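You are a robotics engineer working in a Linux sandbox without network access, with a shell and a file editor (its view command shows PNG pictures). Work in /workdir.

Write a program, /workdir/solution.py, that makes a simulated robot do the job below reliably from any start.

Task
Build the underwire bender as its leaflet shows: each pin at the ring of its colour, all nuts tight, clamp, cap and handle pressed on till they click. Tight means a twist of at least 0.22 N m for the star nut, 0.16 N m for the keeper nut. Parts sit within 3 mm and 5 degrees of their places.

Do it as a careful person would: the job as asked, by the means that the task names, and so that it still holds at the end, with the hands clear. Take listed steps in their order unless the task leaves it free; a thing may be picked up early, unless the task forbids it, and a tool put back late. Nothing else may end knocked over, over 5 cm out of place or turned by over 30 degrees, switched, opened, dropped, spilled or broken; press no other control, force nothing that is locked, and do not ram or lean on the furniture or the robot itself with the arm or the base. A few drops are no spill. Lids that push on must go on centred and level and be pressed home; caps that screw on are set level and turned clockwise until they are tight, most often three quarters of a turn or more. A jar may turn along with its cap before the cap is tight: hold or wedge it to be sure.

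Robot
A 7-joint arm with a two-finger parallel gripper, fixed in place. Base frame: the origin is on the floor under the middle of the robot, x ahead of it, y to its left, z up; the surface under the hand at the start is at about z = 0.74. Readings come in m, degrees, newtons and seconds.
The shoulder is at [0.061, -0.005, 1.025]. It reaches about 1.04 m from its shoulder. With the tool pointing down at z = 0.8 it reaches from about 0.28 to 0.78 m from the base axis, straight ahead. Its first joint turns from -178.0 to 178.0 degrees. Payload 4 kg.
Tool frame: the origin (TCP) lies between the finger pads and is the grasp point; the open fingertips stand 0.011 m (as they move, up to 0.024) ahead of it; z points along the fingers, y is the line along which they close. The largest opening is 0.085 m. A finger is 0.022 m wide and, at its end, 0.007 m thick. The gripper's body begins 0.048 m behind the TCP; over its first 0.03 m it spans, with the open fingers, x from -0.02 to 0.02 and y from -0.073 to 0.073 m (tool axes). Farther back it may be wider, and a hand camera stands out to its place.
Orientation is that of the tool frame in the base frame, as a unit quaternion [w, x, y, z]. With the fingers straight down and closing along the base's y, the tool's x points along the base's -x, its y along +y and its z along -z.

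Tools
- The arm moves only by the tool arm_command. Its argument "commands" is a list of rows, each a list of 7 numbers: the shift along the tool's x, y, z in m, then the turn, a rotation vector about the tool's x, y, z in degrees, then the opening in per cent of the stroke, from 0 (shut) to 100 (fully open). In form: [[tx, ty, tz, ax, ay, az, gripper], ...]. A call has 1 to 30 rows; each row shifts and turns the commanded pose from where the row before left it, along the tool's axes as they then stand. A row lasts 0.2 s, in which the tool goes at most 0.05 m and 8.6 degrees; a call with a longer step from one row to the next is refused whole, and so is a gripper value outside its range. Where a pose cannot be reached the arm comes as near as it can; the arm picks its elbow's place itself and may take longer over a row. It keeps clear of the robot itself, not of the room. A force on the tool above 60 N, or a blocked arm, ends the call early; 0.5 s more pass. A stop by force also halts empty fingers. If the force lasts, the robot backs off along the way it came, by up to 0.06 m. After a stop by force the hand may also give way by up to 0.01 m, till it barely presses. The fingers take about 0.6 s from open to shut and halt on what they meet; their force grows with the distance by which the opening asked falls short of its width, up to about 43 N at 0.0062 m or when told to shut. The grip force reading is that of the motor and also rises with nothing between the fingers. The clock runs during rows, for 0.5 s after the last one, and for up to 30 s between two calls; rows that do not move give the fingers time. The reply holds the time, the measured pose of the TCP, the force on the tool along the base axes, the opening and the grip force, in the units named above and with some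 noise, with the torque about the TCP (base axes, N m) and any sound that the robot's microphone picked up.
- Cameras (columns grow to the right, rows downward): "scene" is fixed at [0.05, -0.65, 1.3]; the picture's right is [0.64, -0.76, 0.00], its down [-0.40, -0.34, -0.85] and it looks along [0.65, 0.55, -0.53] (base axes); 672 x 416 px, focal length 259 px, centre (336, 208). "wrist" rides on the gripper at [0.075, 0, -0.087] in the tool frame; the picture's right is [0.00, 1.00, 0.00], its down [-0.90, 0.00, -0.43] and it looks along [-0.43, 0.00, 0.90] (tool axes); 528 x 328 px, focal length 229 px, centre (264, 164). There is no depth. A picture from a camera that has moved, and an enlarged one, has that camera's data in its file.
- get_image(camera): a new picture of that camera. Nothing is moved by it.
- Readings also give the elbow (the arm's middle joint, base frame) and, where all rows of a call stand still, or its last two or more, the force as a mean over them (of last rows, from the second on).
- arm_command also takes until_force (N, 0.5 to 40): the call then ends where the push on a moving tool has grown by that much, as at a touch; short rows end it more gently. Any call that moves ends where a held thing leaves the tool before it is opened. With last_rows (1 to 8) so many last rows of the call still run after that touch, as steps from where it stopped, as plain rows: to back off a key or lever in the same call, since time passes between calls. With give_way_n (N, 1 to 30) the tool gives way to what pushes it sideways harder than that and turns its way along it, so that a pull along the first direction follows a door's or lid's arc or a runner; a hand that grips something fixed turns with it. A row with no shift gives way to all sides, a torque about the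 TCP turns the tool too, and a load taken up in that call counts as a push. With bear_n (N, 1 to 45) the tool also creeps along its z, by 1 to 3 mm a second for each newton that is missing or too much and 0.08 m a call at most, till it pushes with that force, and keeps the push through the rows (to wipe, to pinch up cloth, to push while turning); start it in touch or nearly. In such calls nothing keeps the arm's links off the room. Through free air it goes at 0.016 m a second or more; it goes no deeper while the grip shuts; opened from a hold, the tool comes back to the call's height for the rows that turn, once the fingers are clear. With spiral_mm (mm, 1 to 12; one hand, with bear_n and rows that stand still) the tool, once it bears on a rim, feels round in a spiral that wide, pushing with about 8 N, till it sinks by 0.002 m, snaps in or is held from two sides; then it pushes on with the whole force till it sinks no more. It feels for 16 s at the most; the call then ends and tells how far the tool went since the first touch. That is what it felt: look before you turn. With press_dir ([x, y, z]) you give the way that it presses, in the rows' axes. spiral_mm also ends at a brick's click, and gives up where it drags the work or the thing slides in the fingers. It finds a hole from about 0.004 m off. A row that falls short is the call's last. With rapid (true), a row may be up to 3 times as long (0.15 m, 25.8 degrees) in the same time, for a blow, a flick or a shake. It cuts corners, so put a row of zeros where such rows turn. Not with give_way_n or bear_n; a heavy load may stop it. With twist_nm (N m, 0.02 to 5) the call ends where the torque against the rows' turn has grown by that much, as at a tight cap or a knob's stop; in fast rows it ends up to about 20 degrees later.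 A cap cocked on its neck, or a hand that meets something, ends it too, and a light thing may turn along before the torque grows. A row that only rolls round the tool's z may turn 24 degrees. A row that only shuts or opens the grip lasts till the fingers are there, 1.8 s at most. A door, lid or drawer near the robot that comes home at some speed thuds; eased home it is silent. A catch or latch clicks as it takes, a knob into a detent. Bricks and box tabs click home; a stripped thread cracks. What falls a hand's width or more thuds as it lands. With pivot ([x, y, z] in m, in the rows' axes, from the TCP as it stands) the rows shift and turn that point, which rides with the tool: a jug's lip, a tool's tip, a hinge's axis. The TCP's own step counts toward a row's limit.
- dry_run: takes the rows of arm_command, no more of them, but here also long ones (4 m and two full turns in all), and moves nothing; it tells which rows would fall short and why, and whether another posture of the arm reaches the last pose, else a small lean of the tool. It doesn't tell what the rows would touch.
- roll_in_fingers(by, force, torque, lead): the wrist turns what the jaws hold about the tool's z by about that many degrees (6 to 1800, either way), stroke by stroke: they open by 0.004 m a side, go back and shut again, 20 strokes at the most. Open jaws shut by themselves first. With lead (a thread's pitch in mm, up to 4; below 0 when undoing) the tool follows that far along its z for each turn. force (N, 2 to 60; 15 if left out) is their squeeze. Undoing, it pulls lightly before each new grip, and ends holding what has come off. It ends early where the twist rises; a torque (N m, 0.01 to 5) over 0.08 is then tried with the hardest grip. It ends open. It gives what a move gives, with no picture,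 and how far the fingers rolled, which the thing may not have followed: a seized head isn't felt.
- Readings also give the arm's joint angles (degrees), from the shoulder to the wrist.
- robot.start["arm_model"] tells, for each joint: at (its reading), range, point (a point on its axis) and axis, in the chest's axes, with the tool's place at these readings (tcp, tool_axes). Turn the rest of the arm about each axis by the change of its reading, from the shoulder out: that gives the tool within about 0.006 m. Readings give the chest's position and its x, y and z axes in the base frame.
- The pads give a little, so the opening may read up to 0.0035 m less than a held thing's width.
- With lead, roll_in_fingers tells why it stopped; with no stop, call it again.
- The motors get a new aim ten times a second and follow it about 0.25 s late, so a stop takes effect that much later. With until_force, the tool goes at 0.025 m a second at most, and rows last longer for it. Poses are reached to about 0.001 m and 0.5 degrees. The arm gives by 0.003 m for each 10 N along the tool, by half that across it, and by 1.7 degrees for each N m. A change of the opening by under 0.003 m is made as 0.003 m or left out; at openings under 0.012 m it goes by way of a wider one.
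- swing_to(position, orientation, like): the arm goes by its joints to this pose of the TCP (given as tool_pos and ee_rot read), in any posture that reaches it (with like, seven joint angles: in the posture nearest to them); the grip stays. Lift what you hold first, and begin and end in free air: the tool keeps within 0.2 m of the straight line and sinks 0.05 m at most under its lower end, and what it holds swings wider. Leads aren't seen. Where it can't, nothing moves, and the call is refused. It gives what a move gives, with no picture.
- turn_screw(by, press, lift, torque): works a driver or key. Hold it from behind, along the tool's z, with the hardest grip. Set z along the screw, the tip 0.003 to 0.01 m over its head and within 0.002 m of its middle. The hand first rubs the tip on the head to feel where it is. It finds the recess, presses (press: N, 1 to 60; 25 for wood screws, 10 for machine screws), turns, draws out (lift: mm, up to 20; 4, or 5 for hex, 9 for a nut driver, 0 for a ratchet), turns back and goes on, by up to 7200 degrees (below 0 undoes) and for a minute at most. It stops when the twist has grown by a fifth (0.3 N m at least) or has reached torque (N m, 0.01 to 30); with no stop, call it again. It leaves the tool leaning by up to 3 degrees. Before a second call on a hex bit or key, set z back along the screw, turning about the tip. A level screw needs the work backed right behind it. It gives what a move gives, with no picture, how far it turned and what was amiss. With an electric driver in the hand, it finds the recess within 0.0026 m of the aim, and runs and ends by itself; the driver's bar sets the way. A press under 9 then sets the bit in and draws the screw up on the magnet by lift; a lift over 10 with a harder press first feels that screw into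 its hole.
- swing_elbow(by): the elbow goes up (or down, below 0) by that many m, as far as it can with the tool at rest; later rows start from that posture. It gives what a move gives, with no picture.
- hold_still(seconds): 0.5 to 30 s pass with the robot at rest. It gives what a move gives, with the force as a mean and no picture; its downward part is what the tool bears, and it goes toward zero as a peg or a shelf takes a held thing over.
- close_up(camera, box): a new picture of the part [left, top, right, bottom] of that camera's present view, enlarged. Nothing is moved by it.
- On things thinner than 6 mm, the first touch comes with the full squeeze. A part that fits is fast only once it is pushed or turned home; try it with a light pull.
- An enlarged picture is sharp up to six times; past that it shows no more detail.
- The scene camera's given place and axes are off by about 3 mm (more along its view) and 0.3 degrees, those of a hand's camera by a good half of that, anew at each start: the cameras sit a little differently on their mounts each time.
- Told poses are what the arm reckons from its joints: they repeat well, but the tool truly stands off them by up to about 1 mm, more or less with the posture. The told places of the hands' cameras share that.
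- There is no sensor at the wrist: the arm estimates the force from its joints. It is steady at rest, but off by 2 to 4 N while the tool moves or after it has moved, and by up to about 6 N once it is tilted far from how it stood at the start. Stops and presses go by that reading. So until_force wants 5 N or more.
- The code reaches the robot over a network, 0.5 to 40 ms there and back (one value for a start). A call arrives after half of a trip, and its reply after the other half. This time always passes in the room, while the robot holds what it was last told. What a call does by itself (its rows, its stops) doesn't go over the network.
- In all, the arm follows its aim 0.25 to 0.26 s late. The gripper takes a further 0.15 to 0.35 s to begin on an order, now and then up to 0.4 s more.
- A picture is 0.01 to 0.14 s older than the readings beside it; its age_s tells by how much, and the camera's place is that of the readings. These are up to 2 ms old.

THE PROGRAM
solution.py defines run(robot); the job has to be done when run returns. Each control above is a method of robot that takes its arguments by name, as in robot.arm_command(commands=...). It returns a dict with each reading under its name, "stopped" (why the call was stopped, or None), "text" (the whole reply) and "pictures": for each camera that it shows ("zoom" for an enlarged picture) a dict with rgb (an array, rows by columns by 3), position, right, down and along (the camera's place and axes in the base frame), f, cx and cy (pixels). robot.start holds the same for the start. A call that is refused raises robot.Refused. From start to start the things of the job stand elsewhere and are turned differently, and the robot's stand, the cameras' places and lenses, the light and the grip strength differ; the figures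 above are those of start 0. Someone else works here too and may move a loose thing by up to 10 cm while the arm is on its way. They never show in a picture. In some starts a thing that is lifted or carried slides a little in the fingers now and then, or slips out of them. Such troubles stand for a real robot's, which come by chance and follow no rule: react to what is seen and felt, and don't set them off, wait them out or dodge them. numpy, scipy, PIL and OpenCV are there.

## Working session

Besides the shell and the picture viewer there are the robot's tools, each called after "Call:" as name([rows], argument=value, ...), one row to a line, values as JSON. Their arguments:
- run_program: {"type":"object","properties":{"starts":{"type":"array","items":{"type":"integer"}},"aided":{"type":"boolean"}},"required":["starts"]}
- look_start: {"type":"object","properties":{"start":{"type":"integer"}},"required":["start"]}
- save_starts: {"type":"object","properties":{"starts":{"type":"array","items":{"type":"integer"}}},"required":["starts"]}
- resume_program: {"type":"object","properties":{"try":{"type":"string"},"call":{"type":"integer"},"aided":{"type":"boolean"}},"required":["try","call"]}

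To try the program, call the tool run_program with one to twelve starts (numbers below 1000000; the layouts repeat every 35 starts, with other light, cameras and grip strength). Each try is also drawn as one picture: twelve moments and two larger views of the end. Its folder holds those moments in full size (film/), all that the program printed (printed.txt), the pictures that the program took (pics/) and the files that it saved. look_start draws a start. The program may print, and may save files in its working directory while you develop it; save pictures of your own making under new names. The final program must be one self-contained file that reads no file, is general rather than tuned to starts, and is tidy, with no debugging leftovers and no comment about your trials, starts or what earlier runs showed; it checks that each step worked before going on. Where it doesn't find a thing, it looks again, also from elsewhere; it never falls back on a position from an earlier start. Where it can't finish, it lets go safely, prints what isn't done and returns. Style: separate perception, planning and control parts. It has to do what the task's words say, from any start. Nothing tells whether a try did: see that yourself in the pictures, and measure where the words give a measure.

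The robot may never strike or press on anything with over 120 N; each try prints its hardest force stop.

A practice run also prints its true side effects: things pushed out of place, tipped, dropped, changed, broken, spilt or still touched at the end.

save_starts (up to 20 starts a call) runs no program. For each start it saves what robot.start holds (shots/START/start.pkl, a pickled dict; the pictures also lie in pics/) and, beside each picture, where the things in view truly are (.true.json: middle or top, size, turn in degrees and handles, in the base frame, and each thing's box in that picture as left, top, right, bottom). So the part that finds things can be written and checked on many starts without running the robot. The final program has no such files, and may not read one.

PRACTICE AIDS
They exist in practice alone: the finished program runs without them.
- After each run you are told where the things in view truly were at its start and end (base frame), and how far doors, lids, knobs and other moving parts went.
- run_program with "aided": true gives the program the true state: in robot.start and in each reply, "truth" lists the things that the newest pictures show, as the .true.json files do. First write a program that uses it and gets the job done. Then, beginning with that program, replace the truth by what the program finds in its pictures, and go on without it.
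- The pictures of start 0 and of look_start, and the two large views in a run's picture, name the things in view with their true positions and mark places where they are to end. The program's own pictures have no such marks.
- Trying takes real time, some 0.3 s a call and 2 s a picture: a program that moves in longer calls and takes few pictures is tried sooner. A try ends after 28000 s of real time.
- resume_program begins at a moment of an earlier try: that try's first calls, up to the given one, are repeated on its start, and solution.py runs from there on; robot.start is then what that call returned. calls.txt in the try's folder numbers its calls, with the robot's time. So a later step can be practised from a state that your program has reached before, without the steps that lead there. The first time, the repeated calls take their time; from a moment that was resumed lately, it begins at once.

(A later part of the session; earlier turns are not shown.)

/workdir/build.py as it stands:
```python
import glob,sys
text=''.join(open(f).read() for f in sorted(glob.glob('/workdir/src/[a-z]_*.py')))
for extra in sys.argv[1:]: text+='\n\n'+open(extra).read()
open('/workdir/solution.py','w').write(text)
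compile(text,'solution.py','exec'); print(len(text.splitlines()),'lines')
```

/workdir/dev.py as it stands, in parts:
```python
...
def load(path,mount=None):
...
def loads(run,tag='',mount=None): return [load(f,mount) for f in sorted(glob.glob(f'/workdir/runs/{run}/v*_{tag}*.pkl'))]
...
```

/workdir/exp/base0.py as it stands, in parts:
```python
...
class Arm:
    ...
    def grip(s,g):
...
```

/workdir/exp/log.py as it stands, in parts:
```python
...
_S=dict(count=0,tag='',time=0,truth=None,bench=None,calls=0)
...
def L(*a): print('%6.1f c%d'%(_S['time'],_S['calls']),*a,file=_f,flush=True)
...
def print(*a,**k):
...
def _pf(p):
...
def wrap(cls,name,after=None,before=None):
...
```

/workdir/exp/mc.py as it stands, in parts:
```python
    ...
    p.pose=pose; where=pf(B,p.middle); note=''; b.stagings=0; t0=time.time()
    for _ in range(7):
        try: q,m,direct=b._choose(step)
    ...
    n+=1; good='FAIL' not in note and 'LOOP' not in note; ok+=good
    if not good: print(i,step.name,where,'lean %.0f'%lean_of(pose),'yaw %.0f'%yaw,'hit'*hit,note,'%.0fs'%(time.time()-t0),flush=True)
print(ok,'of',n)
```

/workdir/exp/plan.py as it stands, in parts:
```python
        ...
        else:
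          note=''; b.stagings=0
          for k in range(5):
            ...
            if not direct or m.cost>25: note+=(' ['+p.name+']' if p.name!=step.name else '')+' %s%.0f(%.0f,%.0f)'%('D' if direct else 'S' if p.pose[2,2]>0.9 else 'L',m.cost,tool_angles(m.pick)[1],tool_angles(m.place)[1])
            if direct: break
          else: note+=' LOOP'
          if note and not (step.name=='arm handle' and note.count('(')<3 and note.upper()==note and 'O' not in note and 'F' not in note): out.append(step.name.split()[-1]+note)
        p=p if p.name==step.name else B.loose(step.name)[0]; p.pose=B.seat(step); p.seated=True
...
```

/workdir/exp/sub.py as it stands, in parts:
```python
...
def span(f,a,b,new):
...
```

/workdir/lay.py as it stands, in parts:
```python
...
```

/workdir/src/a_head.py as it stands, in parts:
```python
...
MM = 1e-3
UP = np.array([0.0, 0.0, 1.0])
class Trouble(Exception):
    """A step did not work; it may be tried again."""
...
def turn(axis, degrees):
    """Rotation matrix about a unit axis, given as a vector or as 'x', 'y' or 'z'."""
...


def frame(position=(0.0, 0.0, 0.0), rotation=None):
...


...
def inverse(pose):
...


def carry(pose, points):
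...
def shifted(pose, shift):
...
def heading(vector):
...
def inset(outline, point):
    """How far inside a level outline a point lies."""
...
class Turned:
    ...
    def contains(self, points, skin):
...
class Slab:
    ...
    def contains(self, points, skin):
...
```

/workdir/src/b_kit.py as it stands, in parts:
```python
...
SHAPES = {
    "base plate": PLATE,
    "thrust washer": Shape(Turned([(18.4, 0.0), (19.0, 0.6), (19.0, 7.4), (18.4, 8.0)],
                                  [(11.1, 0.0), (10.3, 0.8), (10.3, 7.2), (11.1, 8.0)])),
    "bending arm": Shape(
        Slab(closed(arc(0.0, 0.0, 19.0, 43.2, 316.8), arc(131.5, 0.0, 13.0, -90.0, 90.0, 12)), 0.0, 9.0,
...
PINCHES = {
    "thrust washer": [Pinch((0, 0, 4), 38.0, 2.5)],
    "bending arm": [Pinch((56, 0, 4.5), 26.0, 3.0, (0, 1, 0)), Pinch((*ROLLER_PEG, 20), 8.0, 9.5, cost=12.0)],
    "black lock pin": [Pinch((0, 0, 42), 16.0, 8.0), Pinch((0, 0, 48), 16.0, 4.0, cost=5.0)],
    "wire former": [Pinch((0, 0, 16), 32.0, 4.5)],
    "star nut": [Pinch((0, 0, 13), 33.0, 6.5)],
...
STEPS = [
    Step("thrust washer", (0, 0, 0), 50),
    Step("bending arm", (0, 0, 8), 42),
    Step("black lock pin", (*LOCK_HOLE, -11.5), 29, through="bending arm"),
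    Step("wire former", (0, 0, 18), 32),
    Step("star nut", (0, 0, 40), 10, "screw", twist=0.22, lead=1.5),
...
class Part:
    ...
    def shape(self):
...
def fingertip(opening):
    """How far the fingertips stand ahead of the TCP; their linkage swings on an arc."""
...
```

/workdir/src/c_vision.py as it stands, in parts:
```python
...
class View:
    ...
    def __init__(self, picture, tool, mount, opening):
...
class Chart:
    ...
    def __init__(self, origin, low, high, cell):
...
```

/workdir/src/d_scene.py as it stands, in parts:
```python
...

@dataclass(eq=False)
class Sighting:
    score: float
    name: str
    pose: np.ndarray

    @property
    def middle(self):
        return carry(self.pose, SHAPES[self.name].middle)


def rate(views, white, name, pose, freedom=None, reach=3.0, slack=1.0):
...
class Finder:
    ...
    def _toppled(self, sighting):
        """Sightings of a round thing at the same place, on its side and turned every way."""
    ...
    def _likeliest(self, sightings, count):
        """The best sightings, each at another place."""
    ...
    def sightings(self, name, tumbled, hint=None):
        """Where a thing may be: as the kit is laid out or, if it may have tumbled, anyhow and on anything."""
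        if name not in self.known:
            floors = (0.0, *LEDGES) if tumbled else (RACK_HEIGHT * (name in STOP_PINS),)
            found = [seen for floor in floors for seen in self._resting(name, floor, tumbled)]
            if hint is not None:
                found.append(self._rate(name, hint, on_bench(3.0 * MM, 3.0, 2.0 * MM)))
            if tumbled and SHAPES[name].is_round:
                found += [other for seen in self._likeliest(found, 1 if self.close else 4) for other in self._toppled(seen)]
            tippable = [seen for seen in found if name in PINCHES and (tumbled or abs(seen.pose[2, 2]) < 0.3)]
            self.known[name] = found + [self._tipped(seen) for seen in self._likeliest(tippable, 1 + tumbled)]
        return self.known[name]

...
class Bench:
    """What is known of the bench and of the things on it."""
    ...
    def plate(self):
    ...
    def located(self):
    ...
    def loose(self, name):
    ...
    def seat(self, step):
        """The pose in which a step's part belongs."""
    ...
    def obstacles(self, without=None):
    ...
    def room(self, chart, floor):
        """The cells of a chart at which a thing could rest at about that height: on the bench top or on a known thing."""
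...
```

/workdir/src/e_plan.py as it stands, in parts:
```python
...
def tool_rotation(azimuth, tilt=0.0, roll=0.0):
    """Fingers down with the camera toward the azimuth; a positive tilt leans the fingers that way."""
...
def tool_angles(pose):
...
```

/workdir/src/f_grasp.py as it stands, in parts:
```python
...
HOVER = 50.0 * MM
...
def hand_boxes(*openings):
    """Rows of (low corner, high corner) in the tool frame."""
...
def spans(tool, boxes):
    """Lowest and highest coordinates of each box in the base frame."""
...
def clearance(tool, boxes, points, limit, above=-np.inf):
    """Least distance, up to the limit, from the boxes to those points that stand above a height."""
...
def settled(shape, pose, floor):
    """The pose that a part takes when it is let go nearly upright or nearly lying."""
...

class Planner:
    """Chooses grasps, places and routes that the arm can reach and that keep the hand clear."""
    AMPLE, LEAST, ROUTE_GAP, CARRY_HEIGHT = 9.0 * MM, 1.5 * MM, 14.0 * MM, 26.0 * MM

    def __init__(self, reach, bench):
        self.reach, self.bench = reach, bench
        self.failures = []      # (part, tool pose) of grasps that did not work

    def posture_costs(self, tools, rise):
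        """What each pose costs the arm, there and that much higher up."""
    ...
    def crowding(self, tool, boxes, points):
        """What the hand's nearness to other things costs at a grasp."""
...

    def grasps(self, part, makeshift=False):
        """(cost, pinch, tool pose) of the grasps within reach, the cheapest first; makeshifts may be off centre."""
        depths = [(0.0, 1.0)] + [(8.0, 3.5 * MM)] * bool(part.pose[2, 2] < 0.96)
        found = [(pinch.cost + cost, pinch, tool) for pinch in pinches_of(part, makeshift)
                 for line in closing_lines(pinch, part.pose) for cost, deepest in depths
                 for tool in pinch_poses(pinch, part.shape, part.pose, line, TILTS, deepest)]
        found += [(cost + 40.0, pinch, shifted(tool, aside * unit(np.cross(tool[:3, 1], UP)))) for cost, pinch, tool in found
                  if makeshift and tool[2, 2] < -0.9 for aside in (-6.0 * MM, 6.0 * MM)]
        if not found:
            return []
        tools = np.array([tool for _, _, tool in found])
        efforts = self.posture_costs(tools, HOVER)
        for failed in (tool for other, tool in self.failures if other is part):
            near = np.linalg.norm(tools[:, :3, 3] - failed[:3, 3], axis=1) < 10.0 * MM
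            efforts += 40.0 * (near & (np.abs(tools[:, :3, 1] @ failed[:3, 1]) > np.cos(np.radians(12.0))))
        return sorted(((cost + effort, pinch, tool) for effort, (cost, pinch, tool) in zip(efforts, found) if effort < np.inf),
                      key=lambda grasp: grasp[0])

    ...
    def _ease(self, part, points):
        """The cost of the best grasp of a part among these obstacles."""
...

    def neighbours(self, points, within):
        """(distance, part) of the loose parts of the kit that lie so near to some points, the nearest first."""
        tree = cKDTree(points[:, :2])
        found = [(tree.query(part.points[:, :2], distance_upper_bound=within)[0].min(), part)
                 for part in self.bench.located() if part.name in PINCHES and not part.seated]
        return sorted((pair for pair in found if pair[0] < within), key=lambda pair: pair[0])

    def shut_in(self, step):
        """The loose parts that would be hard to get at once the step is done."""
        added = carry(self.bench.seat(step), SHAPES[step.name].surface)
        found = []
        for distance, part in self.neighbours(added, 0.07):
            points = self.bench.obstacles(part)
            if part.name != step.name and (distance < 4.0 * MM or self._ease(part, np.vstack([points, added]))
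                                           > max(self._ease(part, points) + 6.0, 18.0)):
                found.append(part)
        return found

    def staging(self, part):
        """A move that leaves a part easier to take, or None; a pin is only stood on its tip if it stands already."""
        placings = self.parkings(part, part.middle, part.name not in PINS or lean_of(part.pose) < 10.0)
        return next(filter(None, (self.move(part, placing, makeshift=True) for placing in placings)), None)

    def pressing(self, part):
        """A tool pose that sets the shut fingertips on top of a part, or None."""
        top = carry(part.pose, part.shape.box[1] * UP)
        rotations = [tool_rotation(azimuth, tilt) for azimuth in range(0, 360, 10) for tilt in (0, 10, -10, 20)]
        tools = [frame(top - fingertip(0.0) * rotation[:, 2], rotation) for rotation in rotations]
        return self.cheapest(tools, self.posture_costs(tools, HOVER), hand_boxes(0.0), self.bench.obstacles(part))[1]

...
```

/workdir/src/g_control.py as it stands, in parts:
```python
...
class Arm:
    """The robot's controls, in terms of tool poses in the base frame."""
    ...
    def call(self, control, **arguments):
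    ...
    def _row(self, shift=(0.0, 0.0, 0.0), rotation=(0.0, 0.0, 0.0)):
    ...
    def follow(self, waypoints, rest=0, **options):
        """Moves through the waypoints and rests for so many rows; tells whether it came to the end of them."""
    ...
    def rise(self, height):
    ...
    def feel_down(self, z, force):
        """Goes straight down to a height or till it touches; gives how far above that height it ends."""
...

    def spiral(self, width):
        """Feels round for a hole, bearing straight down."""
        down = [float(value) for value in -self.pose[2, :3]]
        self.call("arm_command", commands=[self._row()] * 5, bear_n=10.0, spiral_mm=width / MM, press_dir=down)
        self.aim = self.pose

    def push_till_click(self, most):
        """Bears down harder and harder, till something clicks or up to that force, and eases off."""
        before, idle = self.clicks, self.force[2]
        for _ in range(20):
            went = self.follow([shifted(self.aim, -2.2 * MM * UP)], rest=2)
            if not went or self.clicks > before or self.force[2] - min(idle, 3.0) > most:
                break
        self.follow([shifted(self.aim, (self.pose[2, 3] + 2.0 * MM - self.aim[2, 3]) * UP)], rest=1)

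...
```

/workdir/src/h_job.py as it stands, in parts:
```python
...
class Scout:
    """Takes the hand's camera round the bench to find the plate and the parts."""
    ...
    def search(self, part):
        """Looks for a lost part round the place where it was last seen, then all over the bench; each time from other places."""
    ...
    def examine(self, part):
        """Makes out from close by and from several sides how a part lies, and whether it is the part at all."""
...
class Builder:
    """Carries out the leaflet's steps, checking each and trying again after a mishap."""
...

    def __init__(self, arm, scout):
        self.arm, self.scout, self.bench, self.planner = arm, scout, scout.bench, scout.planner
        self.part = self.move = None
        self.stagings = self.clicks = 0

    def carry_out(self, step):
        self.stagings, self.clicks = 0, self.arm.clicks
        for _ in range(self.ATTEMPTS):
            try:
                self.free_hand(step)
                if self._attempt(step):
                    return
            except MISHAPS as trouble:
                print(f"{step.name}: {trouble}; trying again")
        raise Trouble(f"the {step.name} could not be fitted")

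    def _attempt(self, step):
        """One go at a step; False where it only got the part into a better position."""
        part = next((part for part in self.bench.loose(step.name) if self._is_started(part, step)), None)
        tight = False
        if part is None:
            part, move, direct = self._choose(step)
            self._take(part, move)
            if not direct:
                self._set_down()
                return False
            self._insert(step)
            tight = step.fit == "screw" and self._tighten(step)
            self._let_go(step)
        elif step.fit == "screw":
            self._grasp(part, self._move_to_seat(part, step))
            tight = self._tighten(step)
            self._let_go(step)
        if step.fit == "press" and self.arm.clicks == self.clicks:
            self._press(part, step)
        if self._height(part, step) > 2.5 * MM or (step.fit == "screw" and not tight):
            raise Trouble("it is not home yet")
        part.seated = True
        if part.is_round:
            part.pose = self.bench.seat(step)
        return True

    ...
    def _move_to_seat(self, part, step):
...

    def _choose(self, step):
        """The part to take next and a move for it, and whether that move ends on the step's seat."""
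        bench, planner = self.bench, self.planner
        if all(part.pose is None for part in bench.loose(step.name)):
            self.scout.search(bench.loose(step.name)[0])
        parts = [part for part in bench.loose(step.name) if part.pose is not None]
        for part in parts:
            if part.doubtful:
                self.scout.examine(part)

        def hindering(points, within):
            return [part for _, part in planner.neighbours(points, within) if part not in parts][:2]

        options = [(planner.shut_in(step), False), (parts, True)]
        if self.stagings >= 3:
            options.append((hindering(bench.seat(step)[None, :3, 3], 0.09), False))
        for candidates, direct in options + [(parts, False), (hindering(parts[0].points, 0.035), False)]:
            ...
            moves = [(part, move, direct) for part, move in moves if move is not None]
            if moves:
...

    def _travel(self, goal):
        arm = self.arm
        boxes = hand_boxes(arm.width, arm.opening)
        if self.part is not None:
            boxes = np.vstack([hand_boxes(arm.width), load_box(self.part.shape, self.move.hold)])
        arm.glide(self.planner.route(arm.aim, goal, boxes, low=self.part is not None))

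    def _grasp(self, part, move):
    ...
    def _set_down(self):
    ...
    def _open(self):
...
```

```bash
cd /workdir && cat > exp/e1.py <<'E'
from exp.sub import *
sub('d','''                found += [other for seen in self._likeliest(found, 1 if self.close else 4) for other in self._toppled(seen)]
''','''                striking = self._likeliest(found, 1) if self.close else self._likeliest(found, 4) + found[:2]
                found += [other for seen in striking for other in self._toppled(seen)]
''')
sub('f','''class Planner:
''','''@dataclass
class Shove:
    """A stroke of the shut fingertips, which are set on a part to drag it or behind it to push it."""
    start: np.ndarray
    stroke: np.ndarray
    drags: bool
    cost: float


class Planner:
''')
sub('f','''    def pressing(self, part):''','''    def _shoves_along(self, part, way, points):
        """The shoves in one direction, of a few lengths, for which both the part and the hand have room."""
        own, boxes = part.points, hand_boxes(0.0)
        low, high = own[:, 2].min(), own[:, 2].max()
        rails = carry(inverse(part.pose), points[(points[:, 2] > low + 2.5 * MM) & (points[:, 2] < high)])
        strokes = list(itertools.takewhile(
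            lambda stroke: not part.shape.contains(rails - stroke @ part.pose[:3, :3], 1.2 * MM).any()
            and inset(self.bench.top, part.middle + stroke) > 0.07, np.outer(np.arange(5.0, 101.0, 5.0) * MM, way)))
        for drags, swerve, tilt in itertools.product((False, True), range(0, 360, 45), (0, 20, -20, 40)):
            tool = frame((*part.middle[:2], 0.0), tool_rotation(heading(way) + swerve, tilt))
            bottom = spans(tool, boxes)[0][:, 2].min()
            tool = shifted(tool, (low + 0.25 * (high - low) - bottom) * UP - fingertip(0.0) * tool[:3, 2] * (1.0, 1.0, 0.0))
            while clearance(tool, boxes, own, 2.5 * MM) < (0.5 if drags else 2.5) * MM:
                tool = shifted(tool, MM * (UP if drags else -way))
            cost = 6.0 * drags + self.posture_costs([tool], HOVER)[0] + self.crowding(tool, boxes, points)
            for stroke in strokes if cost < np.inf else []:
                end = shifted(tool, stroke)
                if self.posture_costs([end], HOVER)[0] + self.crowding(end, boxes, points) == np.inf:
                    break
                yield Shove(tool, stroke, drags, cost + 40.0 * self._has_failed(part, tool[None])[0])

    def shove(self, part):
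        """The shove that leaves a hemmed-in part easiest to take or, failing that, moves it farthest; None if there is none."""
        points, best = self.bench.obstacles(part), {}
        points = points[np.linalg.norm(points - part.middle, axis=1) < 0.35]
        for azimuth in range(0, 360, 15):
            for shove in self._shoves_along(part, turn("z", azimuth)[:, 0], points):
                length = round(np.linalg.norm(shove.stroke) / MM)
                if length in (15, 30, 50, 75, 100):
                    best[azimuth, length] = min(best.get((azimuth, length), shove), shove, key=lambda shove: shove.cost)
        chosen = (np.inf, None)
        for (_, length), shove in sorted(best.items(), key=lambda item: item[1].cost + 0.2 * item[0][1]):
            if shove.cost + 0.2 * length < chosen[0]:
                ease = self._ease(Part(part.name, shifted(part.pose, shove.stroke)), points)
                total = shove.cost + 0.2 * length + min(ease, 200.0 - 0.5 * length)
                chosen = min(chosen, (total, shove), key=lambda choice: choice[0])
        return chosen[1]

    def pressing(self, part):''')
sub('f','''        efforts = self.posture_costs(tools, HOVER)
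        for failed in (tool for other, tool in self.failures if other is part):
            near = np.linalg.norm(tools[:, :3, 3] - failed[:3, 3], axis=1) < 10.0 * MM
            efforts += 40.0 * (near & (np.abs(tools[:, :3, 1] @ failed[:3, 1]) > np.cos(np.radians(12.0))))
''','''        efforts = self.posture_costs(tools, HOVER) + 40.0 * self._failures_at(part, tools)
''')
sub('f','self._has_failed(part','self._failures_at(part')
sub('f','''    def grasps(self, part, makeshift=False):''','''    def _failures_at(self, part, tools):
        """How often the hand has been at a part in vain from about each of these poses."""
        counts = np.zeros(len(tools))
        for failed in (tool for other, tool in self.failures if other is part):
            near = np.linalg.norm(tools[:, :3, 3] - failed[:3, 3], axis=1) < 10.0 * MM
            counts += near & (np.abs(tools[:, :3, 1] @ failed[:3, 1]) > np.cos(np.radians(12.0)))
        return counts

    def grasps(self, part, makeshift=False):''')
sub('f','# (part, tool pose) of grasps that did not work','# (part, tool pose) of grasps and shoves that are not to be repeated')
span('h','    def __init__(self, arm, scout):','    def carry_out(','''    def __init__(self, arm, scout):
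        self.arm, self.scout, self.bench, self.planner = arm, scout, scout.bench, scout.planner
        self.part = self.move = self.dropped = None
        self.staged, self.clicks = [], 0

''')
sub('h','self.stagings, self.clicks = 0, self.arm.clicks','self.staged, self.clicks = [], self.arm.clicks')
sub('h','''                self._set_down()
                return False
''','''                self._set_down()
                self.staged.append(part)
                return False
''')
span('h','    def _choose(self, step):','    def _travel(','''    def _locate(self, step):
        """The loose parts that a step may use. Whatever was dropped is looked for first, lest it lie in the way."""
        dropped, self.dropped, parts = self.dropped, None, self.bench.loose(step.name)
        if dropped is not None and dropped.pose is None:
            self.scout.search(dropped)
        if all(part.pose is None for part in parts):
            self.scout.search(parts[0])
        for part in parts:
            if part.pose is not None and part.doubtful:
                self.scout.examine(part)
        return [part for part in parts if part.pose is not None]

    def _choose(self, step):
        """The part to take next and a move for it, and whether that move ends on the step's seat."""
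        planner, parts = self.planner, self._locate(step)

        def others(found):
            return [part for part in found if part not in parts + self.staged]

        options = [(others(planner.shut_in(step)), False), (parts, True)]
        if sum(part in parts for part in self.staged) >= 3:
            options.append((others(planner.neighbours(self.bench.seat(step)[None, :3, 3], 0.09))[:2], False))
        for candidates, direct in options + [(parts, False), (others(planner.neighbours(parts[0].points, 0.035))[:2], False)]:
            moves = [(part, self._move_to_seat(part, step) if direct else planner.staging(part)) for part in candidates]
            moves = [(part, move, direct) for part, move in moves if move is not None]
            if moves:
                return min(moves, key=lambda choice: choice[1].cost)
        self._shove(parts[0])
        raise Trouble("the fingers could not get round it")

    def _shove(self, part):
        """Moves a part out of a tight place with the shut fingertips, if that can be done; it has to be found again."""
        arm, shove = self.arm, self.planner.shove(part)
        try:
            if shove is not None:
                self.planner.failures.append((part, shove.start))
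                arm.grip(0.0)
                self._travel(shifted(shove.start, HOVER * UP))
                if arm.feel_down(shove.start[2, 3] - 2.0 * MM * shove.drags, 6.0) < 5.0 * MM:
                    arm.sweep(shove.stroke, 8.0 * shove.drags)
                arm.rise(HOVER)
        finally:
            part.last_seen, part.pose = part.middle, None

''')
sub('h','''        if self.part is not None:
            self._open()
''','''        if self.part is not None:
            self.dropped = part
            self._open()
''')
span('f','    def neighbours(','    def staging(','''    def neighbours(self, points, within):
        """The loose parts of the kit that lie so near to some points, the nearest first."""
        tree = cKDTree(points[:, :2])
        found = [(tree.query(part.points[:, :2], distance_upper_bound=within)[0].min(), part)
                 for part in self.bench.located() if part.name in PINCHES and not part.seated]
        return [part for distance, part in sorted(found, key=lambda pair: pair[0]) if distance < within]

    def shut_in(self, step):
        """The loose parts that are in the way of a step, or would be hard to get at once it is done."""
        added = carry(self.bench.seat(step), SHAPES[step.name].surface)

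        def is_hemmed(part):
            points = self.bench.obstacles(part)
            return self._ease(part, np.vstack([points, added])) > max(self._ease(part, points) + 6.0, 18.0)

        touching = self.neighbours(added, 4.0 * MM)
        return [part for part in self.neighbours(added, 0.07) if part.name != step.name and (part in touching or is_hemmed(part))]

''')
sub('g','''    def push_till_click(self, most):''','''    def sweep(self, stroke, bearing):
        """A slow, level stroke that ends early where something resists; with a force, it bears down on its way."""
        options = dict(bear_n=bearing, press_dir=self._down()) if bearing else {}
        self.follow([shifted(self.aim, stroke)], until_force=12.0 + bearing, **options)
        self.aim = self.pose

    def push_till_click(self, most):''')
sub('g','''        down = [float(value) for value in -self.pose[2, :3]]
        self.call("arm_command", commands=[self._row()] * 5, bear_n=10.0, spiral_mm=width / MM, press_dir=down)
''','''        self.call("arm_command", commands=[self._row()] * 5, bear_n=10.0, spiral_mm=width / MM, press_dir=self._down())
''')
sub('g','''    def spiral(self, width):''','''    def _down(self):
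        return [float(value) for value in -self.pose[2, :3]]

    def spiral(self, width):''')
sub('exp/plan.py','b.stagings=0','b.staged=[]')
sub('exp/plan.py',"            if direct: break\n","            if direct: break\n            b.staged.append(p)\n")
sub('exp/mc.py','b.stagings=0','b.staged=[]')
span('exp/mc.py','    for _ in range(7):','    n+=1;','''    def shove(q):
        global note
        t1=time.time(); sh=pl.shove(q)
        if sh is None: note+=' FAIL'; return
        pl.failures.append((q,sh.start))
        note+=' %s%s(%.0f,t%.0f,%.0fs)'%('DRAG' if sh.drags else 'PUSH',(sh.stroke@B.plate[:3,:3]*1e3)[:2].round(),sh.cost,tool_angles(sh.start)[1],time.time()-t1); q.pose=shifted(q.pose,sh.stroke)
        m=pf(B,q.middle)
        if not(-142<m[0]<112 and -84<m[1]<96): q.pose=settled(q.shape,q.pose,B.z)
    b._shove=shove
    for _ in range(9):
        try: q,m,direct=b._choose(step)
        except Trouble:
            if 'FAIL' in note: break
            continue
        note+=' '+('' if q is p else '['+q.name+']')+('D' if direct else 'S')+'%.0f'%m.cost
        if direct: break
        q.pose=settled(q.shape,m.place@m.hold,B.z); b.staged.append(q)
    else: note+=' LOOP'
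''')
sub('exp/mc.py',"    if not good: print","    if not good or 'PUSH' in note or 'DRAG' in note: print")
sub('exp/mc.py',"    def shove(q):","    if pl._ease(p,B.obstacles(p))<30: n+=1; ok+=1; continue\n    def shove(q):")
E
python3 -m exp.e1 && export OMP_NUM_THREADS=1 OPENBLAS_NUM_THREADS=1; (timeout 560 python3 -m exp.mc 11 150 > /tmp/a.txt 2>&1 & timeout 560 python3 -m exp.mc 12 150 > /tmp/b.txt 2>&1; wait); cat /tmp/a.txt /tmp/b.txt
```

```text
4 black lock pin [137.3  -0.7  -8. ] lean 90 yaw 25 hit  [green stop pin]S1 FAIL 94s
8 guide roller [62.6 27.4 12. ] lean 90 yaw 199 hit  DRAG[ 0. 50.](18,t-0,98s) S41 D15 159s
33 red stop pin [-12.6  33.7   8. ] lean 90 yaw 247 hit  FAIL 83s
32 green stop pin [153.   18.5  -8. ] lean 90 yaw 217 hit  DRAG[ 0. 50.](33,t-20,62s) S38 D44 110s
3 green stop pin [144.1  14.3  -8. ] lean 90 yaw 120   PUSH[  8. -13.](24,t-20,48s) S118 D45 103s
```

```bash
cd /workdir; pgrep -af "exp\."; grep -n "def shove\|def _shove\|def sweep\|def _locate" src/*.py; cat /tmp/a.txt /tmp/b.txt; nproc; uptime
```

```text
src/f_grasp.py:308:    def _shoves_along(self, part, way, points):
src/f_grasp.py:329:    def shove(self, part):
src/g_control.py:119:    def sweep(self, stroke, bearing):
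src/h_job.py:219:    def _locate(self, step):
src/h_job.py:249:    def _shove(self, part):
4 black lock pin [137.3  -0.7  -8. ] lean 90 yaw 25 hit  [green stop pin]S1 FAIL 94s
8 guide roller [62.6 27.4 12. ] lean 90 yaw 199 hit  DRAG[ 0. 50.](18,t-0,98s) S41 D15 159s
33 red stop pin [-12.6  33.7   8. ] lean 90 yaw 247 hit  FAIL 83s
32 green stop pin [153.   18.5  -8. ] lean 90 yaw 217 hit  DRAG[ 0. 50.](33,t-20,62s) S38 D44 110s
3 green stop pin [144.1  14.3  -8. ] lean 90 yaw 120   PUSH[  8. -13.](24,t-20,48s) S118 D45 103s
2
 07:39:19 up  5:11,  0 users,  load average: 0.19, 1.06, 1.08
```

```bash
cd /workdir && ls runs/031_start118 | grep -v "^v[0-9]" | head -80 | tr '\n' ' '; echo; sed -n '590,594p' runs/031_start118/calls.txt; sed -n '536,540p' runs/031_start113/calls.txt
cat > exp/mkresume.py <<'E'
# usage: python3 -m exp.mkresume step run:state [run:state ...] -> exp/resume.py (state picked by the robot's time)
import sys,pickle,base64,zlib
S=[]
for a in sys.argv[1:]:
    run,name,first,last=a.split(':'); st=pickle.load(open(f'runs/{run}/state_{name}.pkl','rb'))
    s=pickle.load(open(f'shots/{int(run.split("start")[1])%35}/start.pkl','rb'))
    import glob
    v=pickle.load(open(sorted(glob.glob(f'runs/{run}/v001*'))[0],'rb'))
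    st.update(start={k:s[k] for k in('chest position','chest axes','arm_model')},f=v['picture']['f'],first=int(first),last=int(last)); S.append(st); print(run,'resume at call',st['calls'])
open('exp/resume.py','w').write('''import base64 as _b64, zlib as _zl, types as _ty
_STATES=_pickle.loads(_zl.decompress(_b64.b64decode(%r)))
def run(robot):
    st=min(_STATES,key=lambda s:np.linalg.norm(s['aim'][:3,3]-robot.start['tool_pos']))
    now=robot.get_image(camera='wrist')
    start={**now,**st['start'],**robot.start,'pictures':now['pictures']}
    fake=type('R',(),{'start':start,'__getattr__':lambda s,n:getattr(robot,n)})()
    arm=Arm(fake); arm.mount=st['mount']; arm.opening=st['opening']
    b=Bench(st['parts'][0][1])
    for p,(n,pose,seated,last) in zip(b.parts,st['parts']): p.pose,p.seated,p.last_seen=pose,seated,last
    b.white,b.top,b.rings,b.clutter=st['white'],st['top'],st['rings'],st['clutter']
    sc=Scout.__new__(Scout); sc.arm,sc.searches,sc.bench=arm,0,b; sc.planner=Planner(arm.reach,b); _S['bench']=b; _S['arm']=arm
    B=Builder(arm,sc)
    try:
        for step in STEPS[st['first']:st['last']+1]: B.carry_out(step)
        print('done')
    except Exception as e: L(_tb.format_exc()[-900:]); print('ended',e)
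    arm.rise(0.05)
'''%base64.b64encode(zlib.compress(pickle.dumps(S))))
E
cat >> exp/log.py <<'E'
wrap(Planner,'shove',lambda r,s,p:L('  shove',p.name,_pf(p.middle),r and ('drag' if r.drags else 'push',r.stroke@s.bench.plate[:3,:3]*1e3,'from',_pf(r.start[:3,3]),np.round(tool_angles(r.start)),round(r.cost))))
wrap(Arm,'sweep',lambda r,s,*a:L('  swept to',_pf(s.pose[:3,3]),s.stopped,'F',s.force))
E
python3 -m exp.mkresume 031_start118:search144:12:12 031_start113:search121:14:14 && python3 build.py exp/log.py exp/resume.py
```

```text
calls.txt film film.png log.txt pics printed.txt solution.py state_exam022.pkl state_exam043.pkl state_exam060.pkl state_exam065.pkl state_exam078.pkl state_exam083.pkl state_exam088.pkl state_exam098.pkl state_exam127.pkl state_exam136.pkl state_exam149.pkl state_exam157.pkl state_exam165.pkl state_exam173.pkl state_exam181.pkl state_exam189.pkl state_exam197.pkl state_exam205.pkl state_exam213.pkl state_exam221.pkl state_exam229.pkl state_exam237.pkl state_exam245.pkl state_exam253.pkl state_exam261.pkl state_exam274.pkl state_exam289.pkl state_exam302.pkl state_exam309.pkl state_search017.pkl state_search038.pkl state_search055.pkl state_search073.pkl state_search122.pkl state_search131.pkl state_search144.pkl state_search152.pkl state_search160.pkl state_search168.pkl state_search176.pkl state_search184.pkl state_search192.pkl state_search200.pkl state_search208.pkl state_search216.pkl state_search224.pkl state_search232.pkl state_search240.pkl state_search248.pkl state_search256.pkl state_search269.pkl state_search284.pkl state_search297.pkl state_step00.pkl state_step01.pkl state_step02.pkl state_step03.pkl state_step04.pkl state_step05.pkl state_step06.pkl state_step07.pkl state_step08.pkl state_step09.pkl state_step10.pkl state_step11.pkl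 state_step12.pkl state_step13.pkl state_step14.pkl state_step15.pkl state_step16.pkl 
590 1573.4 s arm_command
591 1574.4 s arm_command
592 1576.1 s swing_elbow
593 1580.3 s arm_command
594 1580.3 s get_image
536 1491.6 s arm_command
537 1494.3 s arm_command
538 1495.2 s arm_command
539 1497.9 s arm_command
540 1498.0 s get_image
031_start118 resume at call 592
031_start113 resume at call 538
2480 lines
```

Call:
resume_program(try="031_start118", call=592, aided=true)

```text
start 118: the program ran to its end; ended at 1793 s after 63 calls; force stops 0; side effects: none; picture: runs/032_start118/film.png
truly, at the start (base frame, m): thrust washer middle [0.386, 0.256, 0.744], turned -57.0 degrees; bending arm middle [0.546, 0.321, 0.757], turned -12.0 degrees; black lock pin middle [0.398, 0.041, 0.766], turned 148.0 degrees; green stop pin middle [0.559, -0.047, 0.78], turned -90.0 degrees; red stop pin middle [0.603, -0.047, 0.78], turned -90.0 degrees; wire former middle [0.601, 0.43, 0.751], turned 78.0 degrees; bending roller middle [0.402, 0.478, 0.747], turned -165.0 degrees; guide roller middle [0.657, 0.217, 0.747], turned 7.0 degrees; guide roller middle [0.329, 0.168, 0.747], turned -97.0 degrees; guide roller middle [0.36, -0.088, 0.747], turned -104.0 degrees; keeper plate middle [0.421, -0.119, 0.744], turned -91.0 degrees; star nut middle [0.414, 0.39, 0.749], turned 32.0 degrees; wire clamp middle [0.386, 0.325, 0.748], turned -176.0 degrees; roller cap middle [0.492, 0.434, 0.746], turned -37.0 degrees; arm handle middle [0.665, -0.146, 0.752], turned 104.0 degrees; keeper nut middle [0.538, -0.106, 0.749], turned -65.0 degrees
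truly, at the end (base frame, m): thrust washer middle [0.519, 0.141, 0.76], turned -146.0 degrees; bending arm middle [0.52, 0.078, 0.781], turned -90.0 degrees; black lock pin middle [0.519, 0.044, 0.771], turned -170.0 degrees; green stop pin middle [0.559, -0.047, 0.78], turned -90.0 degrees; red stop pin middle [0.603, -0.047, 0.78], turned -90.0 degrees; wire former middle [0.519, 0.13, 0.785], turned -90.0 degrees; bending roller middle [0.52, 0.079, 0.781], turned -104.0 degrees; guide roller middle [0.454, 0.24, 0.78], turned -38.0 degrees; guide roller middle [0.48, 0.265, 0.78], turned -88.0 degrees; keeper plate middle [0.467, 0.24, 0.791], turned 90.0 degrees; star nut middle [0.519, 0.141, 0.805], turned -28.0 degrees; wire clamp middle [0.483, 0.148, 0.793], turned -65.0 degrees; roller cap middle [0.52, 0.078, 0.796], turned -47.0 degrees; arm handle middle [0.52, 0.01, 0.805], turned -148.0 degrees; keeper nut middle [0.538, -0.106, 0.749], turned -65.0 degrees; keeper nut middle [0.691, -0.193, 0.749], turned 158.0 degrees
keeper plate: the fingers could not get round it; trying again
done
```

Call:
resume_program(try="031_start113", call=538, aided=true)

```text
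start 113: the program ran to its end; ended at 4651 s after 838 calls; force stops 0; side effects: none; picture: runs/033_start113/film.png
truly, at the start (base frame, m): thrust washer middle [0.738, 0.244, 0.744], turned -65.0 degrees; bending arm middle [0.463, 0.261, 0.757], turned 63.0 degrees; black lock pin middle [0.532, -0.078, 0.766], turned 130.0 degrees; green stop pin middle [0.659, -0.097, 0.78], turned -90.0 degrees; red stop pin middle [0.703, -0.097, 0.78], turned -90.0 degrees; wire former middle [0.812, 0.439, 0.751], turned 64.0 degrees; bending roller middle [0.571, 0.326, 0.747], turned -144.0 degrees; guide roller middle [0.571, -0.069, 0.747], turned 86.0 degrees; guide roller middle [0.564, -0.291, 0.747], turned 145.0 degrees; guide roller middle [0.784, -0.167, 0.747], turned 133.0 degrees; keeper plate middle [0.509, -0.211, 0.744], turned 82.0 degrees; star nut middle [0.64, 0.331, 0.749], turned -79.0 degrees; wire clamp middle [0.513, 0.466, 0.748], turned 49.0 degrees; roller cap middle [0.671, 0.475, 0.746], turned -131.0 degrees; arm handle middle [0.708, -0.161, 0.752], turned 23.0 degrees; keeper nut middle [0.655, -0.154, 0.749], turned 42.0 degrees
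truly, at the end (base frame, m): bending arm middle [0.62, 0.028, 0.781], turned -89.0 degrees; black lock pin middle [0.62, -0.006, 0.772], turned 101.0 degrees; green stop pin middle [0.659, -0.097, 0.78], turned -90.0 degrees; red stop pin middle [0.703, -0.097, 0.78], turned -90.0 degrees; wire former middle [0.619, 0.079, 0.785], turned -90.0 degrees; bending roller middle [0.62, 0.028, 0.781], turned -85.0 degrees; guide roller middle [0.554, 0.19, 0.78], turned -105.0 degrees; guide roller middle [0.58, 0.215, 0.78], turned -144.0 degrees; guide roller middle [0.58, 0.165, 0.78], turned 144.0 degrees; keeper plate middle [0.567, 0.191, 0.791], turned -90.0 degrees; star nut middle [0.619, 0.091, 0.805], turned -125.0 degrees; wire clamp middle [0.583, 0.097, 0.793], turned 116.0 degrees; roller cap middle [0.62, 0.028, 0.796], turned -131.0 degrees; arm handle middle [0.621, -0.04, 0.805], turned -148.0 degrees; keeper nut middle [0.58, 0.215, 0.804], turned 142.0 degrees; keeper nut middle [0.626, -0.041, 0.751], turned 174.0 degrees
keeper nut: the fingers could not get round it; trying again
keeper nut: it is not where it was seen; trying again
keeper nut: it is nowhere in sight; trying again
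keeper nut: it is not where it was seen; trying again
keeper nut: it is not where it was seen; trying again
keeper nut: it is nowhere in sight; trying again
keeper nut: it is nowhere in sight; trying again
keeper nut: it is nowhere in sight; trying again
keeper nut: it is nowhere in sight; trying again
keeper nut: it is nowhere in sight; trying again
keeper nut: it is not where it was seen; trying again
keeper nut: it is nowhere in sight; trying again
keeper nut: it is nowhere in sight; trying again
keeper nut: it is nowhere in sight; trying again
keeper nut: the fingers could not get round it; trying again
keeper nut: it is nowhere in sight; trying again
ended the keeper nut could not be fitted
```

```bash
cd /workdir; ./lg 032_start118 220 | grep -v swing_to | head -40; echo; ./lg 033_start113 220 | grep -v swing_to | head -60
```

```text
   0.0 c0 STEP 12 keeper plate
   0.0 c0   search keeper plate [ 52.  -70.8  60.7]
1636.7 c19   examined 8 keeper plate guess [ 81.4 -46.6   3.7] 0 -> ['0.71/0.71 [ 81.3 -46.8   4. ] 0', '0.71/0.71 [ 81.3 -46.8   4. ] 0'] true [([80.9, -47.3, 3.8], 180, -94.0)] cpu 32
1636.7 c19   found keeper plate (array([ 81.3, -46.8,   4. ]), 0) true [([80.9, -47.3, 3.8], 180, -94.0)] lost []
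1636.7 c19   shove keeper plate [ 81.3 -46.8   4. ] ('drag', array([  0.01, -30.  ,   0.  ]), 'from', array([ 81.3, -46.8,  33.2]), array([-0., -0., -0.]), 6)
1674.1 c22    down left 0.5  F [-1.6 -0.5  0.9]
1675.9 c23   swept to [ 81.7 -73.4  31.8] None F [-0.9 -0.5  9.4]
1676.8 c24 >>> keeper plate: the fingers could not get round it; trying again
1676.8 c24   search keeper plate [ 81.3 -46.8   4. ]
1735.8 c43   examined 16 keeper plate guess [ 81.9 -74.6   3.5] 0 -> ['0.75/0.75 [ 81.7 -74.5   3.6] 0', '0.75/0.75 [ 81.7 -74.5   3.6] 0'] true [([81.9, -75.3, 3.8], 180, -94.0)] cpu 36
1735.8 c43   found keeper plate (array([ 81.7, -74.5,   3.6]), 0) true [([81.9, -75.3, 3.8], 180, -94.0)] lost []
1735.8 c43  choose keeper plate [ 81.7 -74.5   3.6] direct cost 8.3 [-94.  -0.  -0.] [90.  0. -0.] pinch 46.0
1768.4 c45   inspect 17 0.80/1 [-0.05  0.07  0.11] 0.0 deg at [ 81.7 -74.5   3.6] true [([81.9, -75.3, 3.8], 180, -94.0)]
1771.6 c47    down left -0.4  F [-0.4 -0.4 -0.2]
1773.3 c48   grasped w 46.0 j [ 21.  36.  17. 118. -20.  29. -83.]
1782.6 c52   hold 18 0.86 [-0.51 -0.21  2.  ] [-0.24 -0.41  0.01] w 46.0
1782.6 c53   seat 19 [-0.08  0.01  0.21] entry [0. 0. 0.]
1789.1 c58    down left 0.6  F [-2.1 -3.2  1.3]
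1789.1 c58   lowered True [ 0.45 -0.31 -0.36] j [ 12.  42. -29.  99.  26.  46.  38.]
1791.2 c61   on peg 20 True 0.75 0.73 0.68 0.50 0.46 0.28 [ 0.38  0.28 -0.19] yaw 0.3 true [([-99.1, -52.3, 34.8], 180, 90.0)]
1791.2 c61 >>> done

   0.0 c0 STEP 14 keeper nut
   0.0 c0   search keeper nut [84.7  5.1 89.4]
1548.1 c17   examined 8 keeper nut guess [134.1  15.5  -4.6] 86 -> ['0.58/0.58 [134.8  16.   -4.2] 89', '0.58/0.58 [134.8  16.   -4.2] 89'] true [([-123.6, -38.9, 48.3], 0, 142.0)] cpu 52
1548.1 c17   found keeper nut (array([134.8,  16. ,  -4.2]), 90) true [([-123.6, -38.9, 48.3], 0, 142.0)] lost []
1548.1 c17   shove keeper nut [134.8  16.   -4.2] ('push', array([ -3.89, -14.49,  -0.  ]), 'from', array([137.4,  48.3,  16.6]), array([ 30., -20.,  -0.]), 3)
1587.1 c20    down left -0.6  F [2.4 0.3 0. ]
1588.2 c21   swept to [132.7  33.8  16.6] None F [ 2.2 -0.2 -1.7]
1589.3 c22 >>> keeper nut: the fingers could not get round it; trying again
1590.4 c23   search keeper nut [134.8  16.   -4.2]
1660.0 c44   examined 16 keeper nut guess [ 28.8 168.2  -4.7] 107 -> ['0.24/0.24 [ 29.8 171.7  -7.3] 114', '0.17/0.17 [ 30.2 170.4  -3.2] 106'] true [([-123.6, -38.9, 48.3], 0, 142.0)] cpu 34
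1709.2 c52   examined 19 keeper nut guess [ 98.6 -77.1  11.4] 64 -> ['0.16/0.16 [ 90.3 -74.4   8.2] 69', '0.16/0.16 [101.2 -77.    7.5] 69'] true [([-123.6, -38.9, 48.3], 0, 142.0)] cpu 42
1816.5 c86   examined 33 keeper nut guess [-423.9  -84.4   -7.5] 85 -> ['0.39/0.39 [-431.7  -76.7    0.1] 89', '0.39/0.39 [-431.7  -76.7    0.1] 89'] true [([-123.6, -38.9, 48.3], 0, 142.0)] cpu 27
1816.5 c86   found keeper nut (array([-431.7,  -76.7,    0.1]), 89) true [([-123.6, -38.9, 48.3], 0, 142.0), ([132.4, 7.0, -4.7], 90, 174.0)] lost []
1816.5 c86  choose keeper nut [-431.7  -76.7    0.1] stage to [-308.9 -126.7   12.6] lean 5 cost 63.3 [90. 55.  0.] [-10. -29.  -0.] pinch 23.5
1851.5 c89   inspect 34 0.19/28 [ 3.39 -2.36 -0.02] 0.4 deg at [-431.7  -76.7    0.1] true [([-123.6, -38.9, 48.3], 0, 142.0)]
1851.5 c89 >>> keeper nut: it is not where it was seen; trying again
1860.3 c91   search keeper nut [134.8  16.   -4.2]
1917.4 c109   examined 42 keeper nut guess [19.5 37.2 13.8] 114 -> ['0.17/0.17 [21.2 65.5 11.2] 63', '0.15/0.15 [22.6 65.6  9.8] 59'] true [([-123.6, -38.9, 48.3], 0, 142.0)] cpu 33
2022.0 c142   examined 56 keeper nut guess [-435.2  -55.7   -7.6] 83 -> ['0.33/0.33 [-433.8  -57.4  -10.4] 74', '0.41/0.29 [-444.   -67.1   -4.4] 92'] true [([-123.6, -38.9, 48.3], 0, 142.0)] cpu 36
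2067.8 c151   examined 59 keeper nut guess [-25.7  24.9  12. ] 61 -> ['0.16/0.16 [-72.2 -14.7  14.2] 130', '0.14/0.14 [-41.   60.    8.2] 68'] true [([-123.6, -38.9, 48.3], 0, 142.0)] cpu 49
2067.8 c151 >>> keeper nut: it is nowhere in sight; trying again
2067.8 c151   search keeper nut [134.8  16.   -4.2]
2158.4 c172   examined 67 keeper nut guess [ 26.7 101.9  -7.2] 81 -> ['0.15/0.15 [  6.5 114.   -2.3] 84', '0.15/0.15 [  6.5 114.   -2.3] 84'] true [([-123.6, -38.9, 48.3], 0, 142.0)] cpu 45
2201.1 c179   examined 70 keeper nut guess [ 77.6 102.1  -7.1] 80 -> ['0.21/0.21 [ 83.8 104.2  -2.8] 91', '0.17/0.17 [93.4 94.3  8.6] 84'] true [([-123.6, -38.9, 48.3], 0, 142.0)] cpu 44
2247.6 c187   examined 73 keeper nut guess [  4.7 168.3  -4. ] 107 -> ['0.17/0.17 [  5.2 170.9  -7. ] 106', '0.15/0.15 [  5.3 170.   -3.6] 106'] true [([-123.6, -38.9, 48.3], 0, 142.0)] cpu 32
2371.4 c224   examined 87 keeper nut guess [442.1 149.3  -5. ] 101 -> ['0.19/0.16 [438.9 150.   -4.1] 70', '0.22/0.15 [424.6 140.7 -10. ] 61'] true [([132.4, 7.0, -4.7], 90, 174.0)] cpu 34
2426.7 c234   examined 90 keeper nut guess [-435.3  -84.5   -3.1] 61 -> ['0.40/0.28 [-444.   -73.4   -4.1] 92', '0.40/0.28 [-444.   -73.4   -4.1] 92'] true [([-123.6, -38.9, 48.3], 0, 142.0)] cpu 35
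2426.7 c234   found keeper nut (array([-444. ,  -73.4,   -4.1]), 93) true [([-123.6, -38.9, 48.3], 0, 142.0), ([132.4, 7.0, -4.7], 90, 174.0)] lost []
2426.7 c234  choose keeper nut [-444.   -73.4   -4.1] stage to [-307.7 -132.2   10.9] lean 10 cost 30.4 [90. 45.  0.] [-20. -38.  -0.] pinch 23.5
2462.0 c236   inspect 91 0.17/28 [ 3.98 -2.31  0.1 ] 11.1 deg at [-444.   -73.4   -4.1] true [([-123.6, -38.9, 48.3], 0, 142.0)]
2462.0 c236 >>> keeper nut: it is not where it was seen; trying again
2472.4 c238   search keeper nut [134.8  16.   -4.2]
2595.0 c283   examined 110 keeper nut guess [ 23.  -40.1  16.1] 105 -> ['0.10/0.10 [ -1.5 -77.1  11.6] 90', '0.10/0.10 [ -1.5 -77.1  11.6] 90'] true [([-123.6, -38.9, 48.3], 0, 142.0)] cpu 51
2651.7 c294   examined 113 keeper nut guess [ 89.3 167.   -4.5] 99 -> ['0.25/0.25 [ 90.1 171.3  -7. ] 107', '0.22/0.22 [ 97.2 163.7  -8.9] 71'] true [([-123.6, -38.9, 48.3], 0, 142.0)] cpu 34
2695.1 c302   examined 116 keeper nut guess [-433.9  -92.4   -8.2] 73 -> ['0.42/0.29 [-423.6  -76.7   -5.8] 93', '0.42/0.29 [-423.6  -76.7   -5.8] 93'] true [([-123.6, -38.9, 48.3], 0, 142.0)] cpu 33
2695.1 c302   found keeper nut (array([-423.6,  -76.7,   -5.8]), 93) true [([-123.6, -38.9, 48.3], 0, 142.0)] lost []
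2695.1 c302  choose keeper nut [-423.6  -76.7   -5.8] stage to [-310.6 -141.5   16.1] lean 90 cost 28.9 [90. -0. -0.] [-30.   3.  -0.] pinch 23.5
2729.4 c304   inspect 117 0.12/28 [ 0.82  3.32 -0.03] 0.8 deg at [-423.6  -76.7   -5.8] true [([-123.6, -38.9, 48.3], 0, 142.0)]
2729.4 c304 >>> keeper nut: it is not where it was seen; trying again
2734.8 c305     ! arm_command   {'out of reach, approached as far as the arm can': 'row 3 (row 3: joint 4 at its end (1 is at the shoulder); short by 0.011 m and 0.0 degrees)'} j [  48.   72.   45.    2.  136. -106. -136
2746.0 c306   search keeper nut [134.8  16.   -4.2]
2806.8 c325   examined 125 keeper nut guess [15.6 -2.1 46.3] 101 -> ['0.15/0.15 [ 1.1 60.5 10.6] 56', '0.13/0.13 [-1.1 31.9 38.9] 95'] true [([-123.6, -38.9, 48.3], 0, 142.0)] cpu 46
2867.2 c350 >>> keeper nut: it is nowhere in sight; trying again
2898.1 c351   search keeper nut [134.8  16.   -4.2]
2959.4 c370   examined 144 keeper nut guess [189.5 169.3  -5.4] 110 -> ['0.25/0.25 [201.4 194.7  -1.3] 74', '0.12/0.12 [189.9 169.5  -2.6] 107'] true [([-123.6, -38.9, 48.3], 0, 142.0)] cpu 30
3006.9 c379   examined 147 keeper nut guess [ 40.3 -77.1  12.6] 76 -> ['0.29/0.20 [102.3 -69.7  16.1] 108', '0.20/0.14 [ 98.2 -68.4  15. ] 89'] true [([-123.6, -38.9, 48.3], 0, 142.0)] cpu 41
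3061.8 c389   examined 150 keeper nut guess [ 50.1 160.5  -5.8] 69 -> ['0.20/0.20 [ 69.1 163.5  -8.7] 71', '0.16/0.11 [ 75.1 162.4  -5.2] 72'] true [([-123.6, -38.9, 48.3], 0, 142.0)] cpu 36
3124.8 c415 >>> keeper nut: it is nowhere in sight; trying again
3124.8 c415   search keeper nut [134.8  16.   -4.2]
3215.3 c434   examined 169 keeper nut guess [150.  168.8  -4.1] 99 -> ['0.22/0.22 [149.4 170.2  -4. ] 107', '0.20/0.20 [160.9 163.9  -9.5] 72'] true [([-123.6, -38.9, 48.3], 0, 142.0)] cpu 33
3278.7 c459 >>> keeper nut: it is nowhere in sight; trying again
3278.7 c459   search keeper nut [134.8  16.   -4.2]
3423.7 c503   examined 199 keeper nut guess [-20.1 -25.2   8.7] 99 -> ['0.16/0.16 [-25.   16.6  40.3] 86', '0.13/0.13 [-23.  -18.7   6.9] 68'] true [([-123.6, -38.9, 48.3], 0, 142.0)] cpu 49
3423.7 c503 >>> keeper nut: it is nowhere in sight; trying again
3423.7 c503   search keeper nut [134.8  16.   -4.2]
3530.6 c541 >>> keeper nut: it is nowhere in sight; trying again
3561.4 c542   search keeper nut [134.8  16.   -4.2]
3677.0 c586   examined 234 keeper nut guess [-431.1  -55.7   -3. ] 75 -> ['0.38/0.19 [-444.2  -78.    -7.1] 93', '0.38/0.19 [-444.2  -78.    -7.1] 93'] true [([-123.6, -38.9, 48.3], 0, 142.0)] cpu 22
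3677.0 c586   found keeper nut (array([-444.2,  -78. ,   -7.1]), 93) true [([-123.6, -38.9, 48.3], 0, 142.0)] lost []
3677.0 c586  choose keeper nut [-444.2  -78.    -7.1] stage to [-312.  -163.4   10.8] lean 10 cost 38.2 [90. 45. -0.] [180. -38.  -0.] pinch 23.5
```

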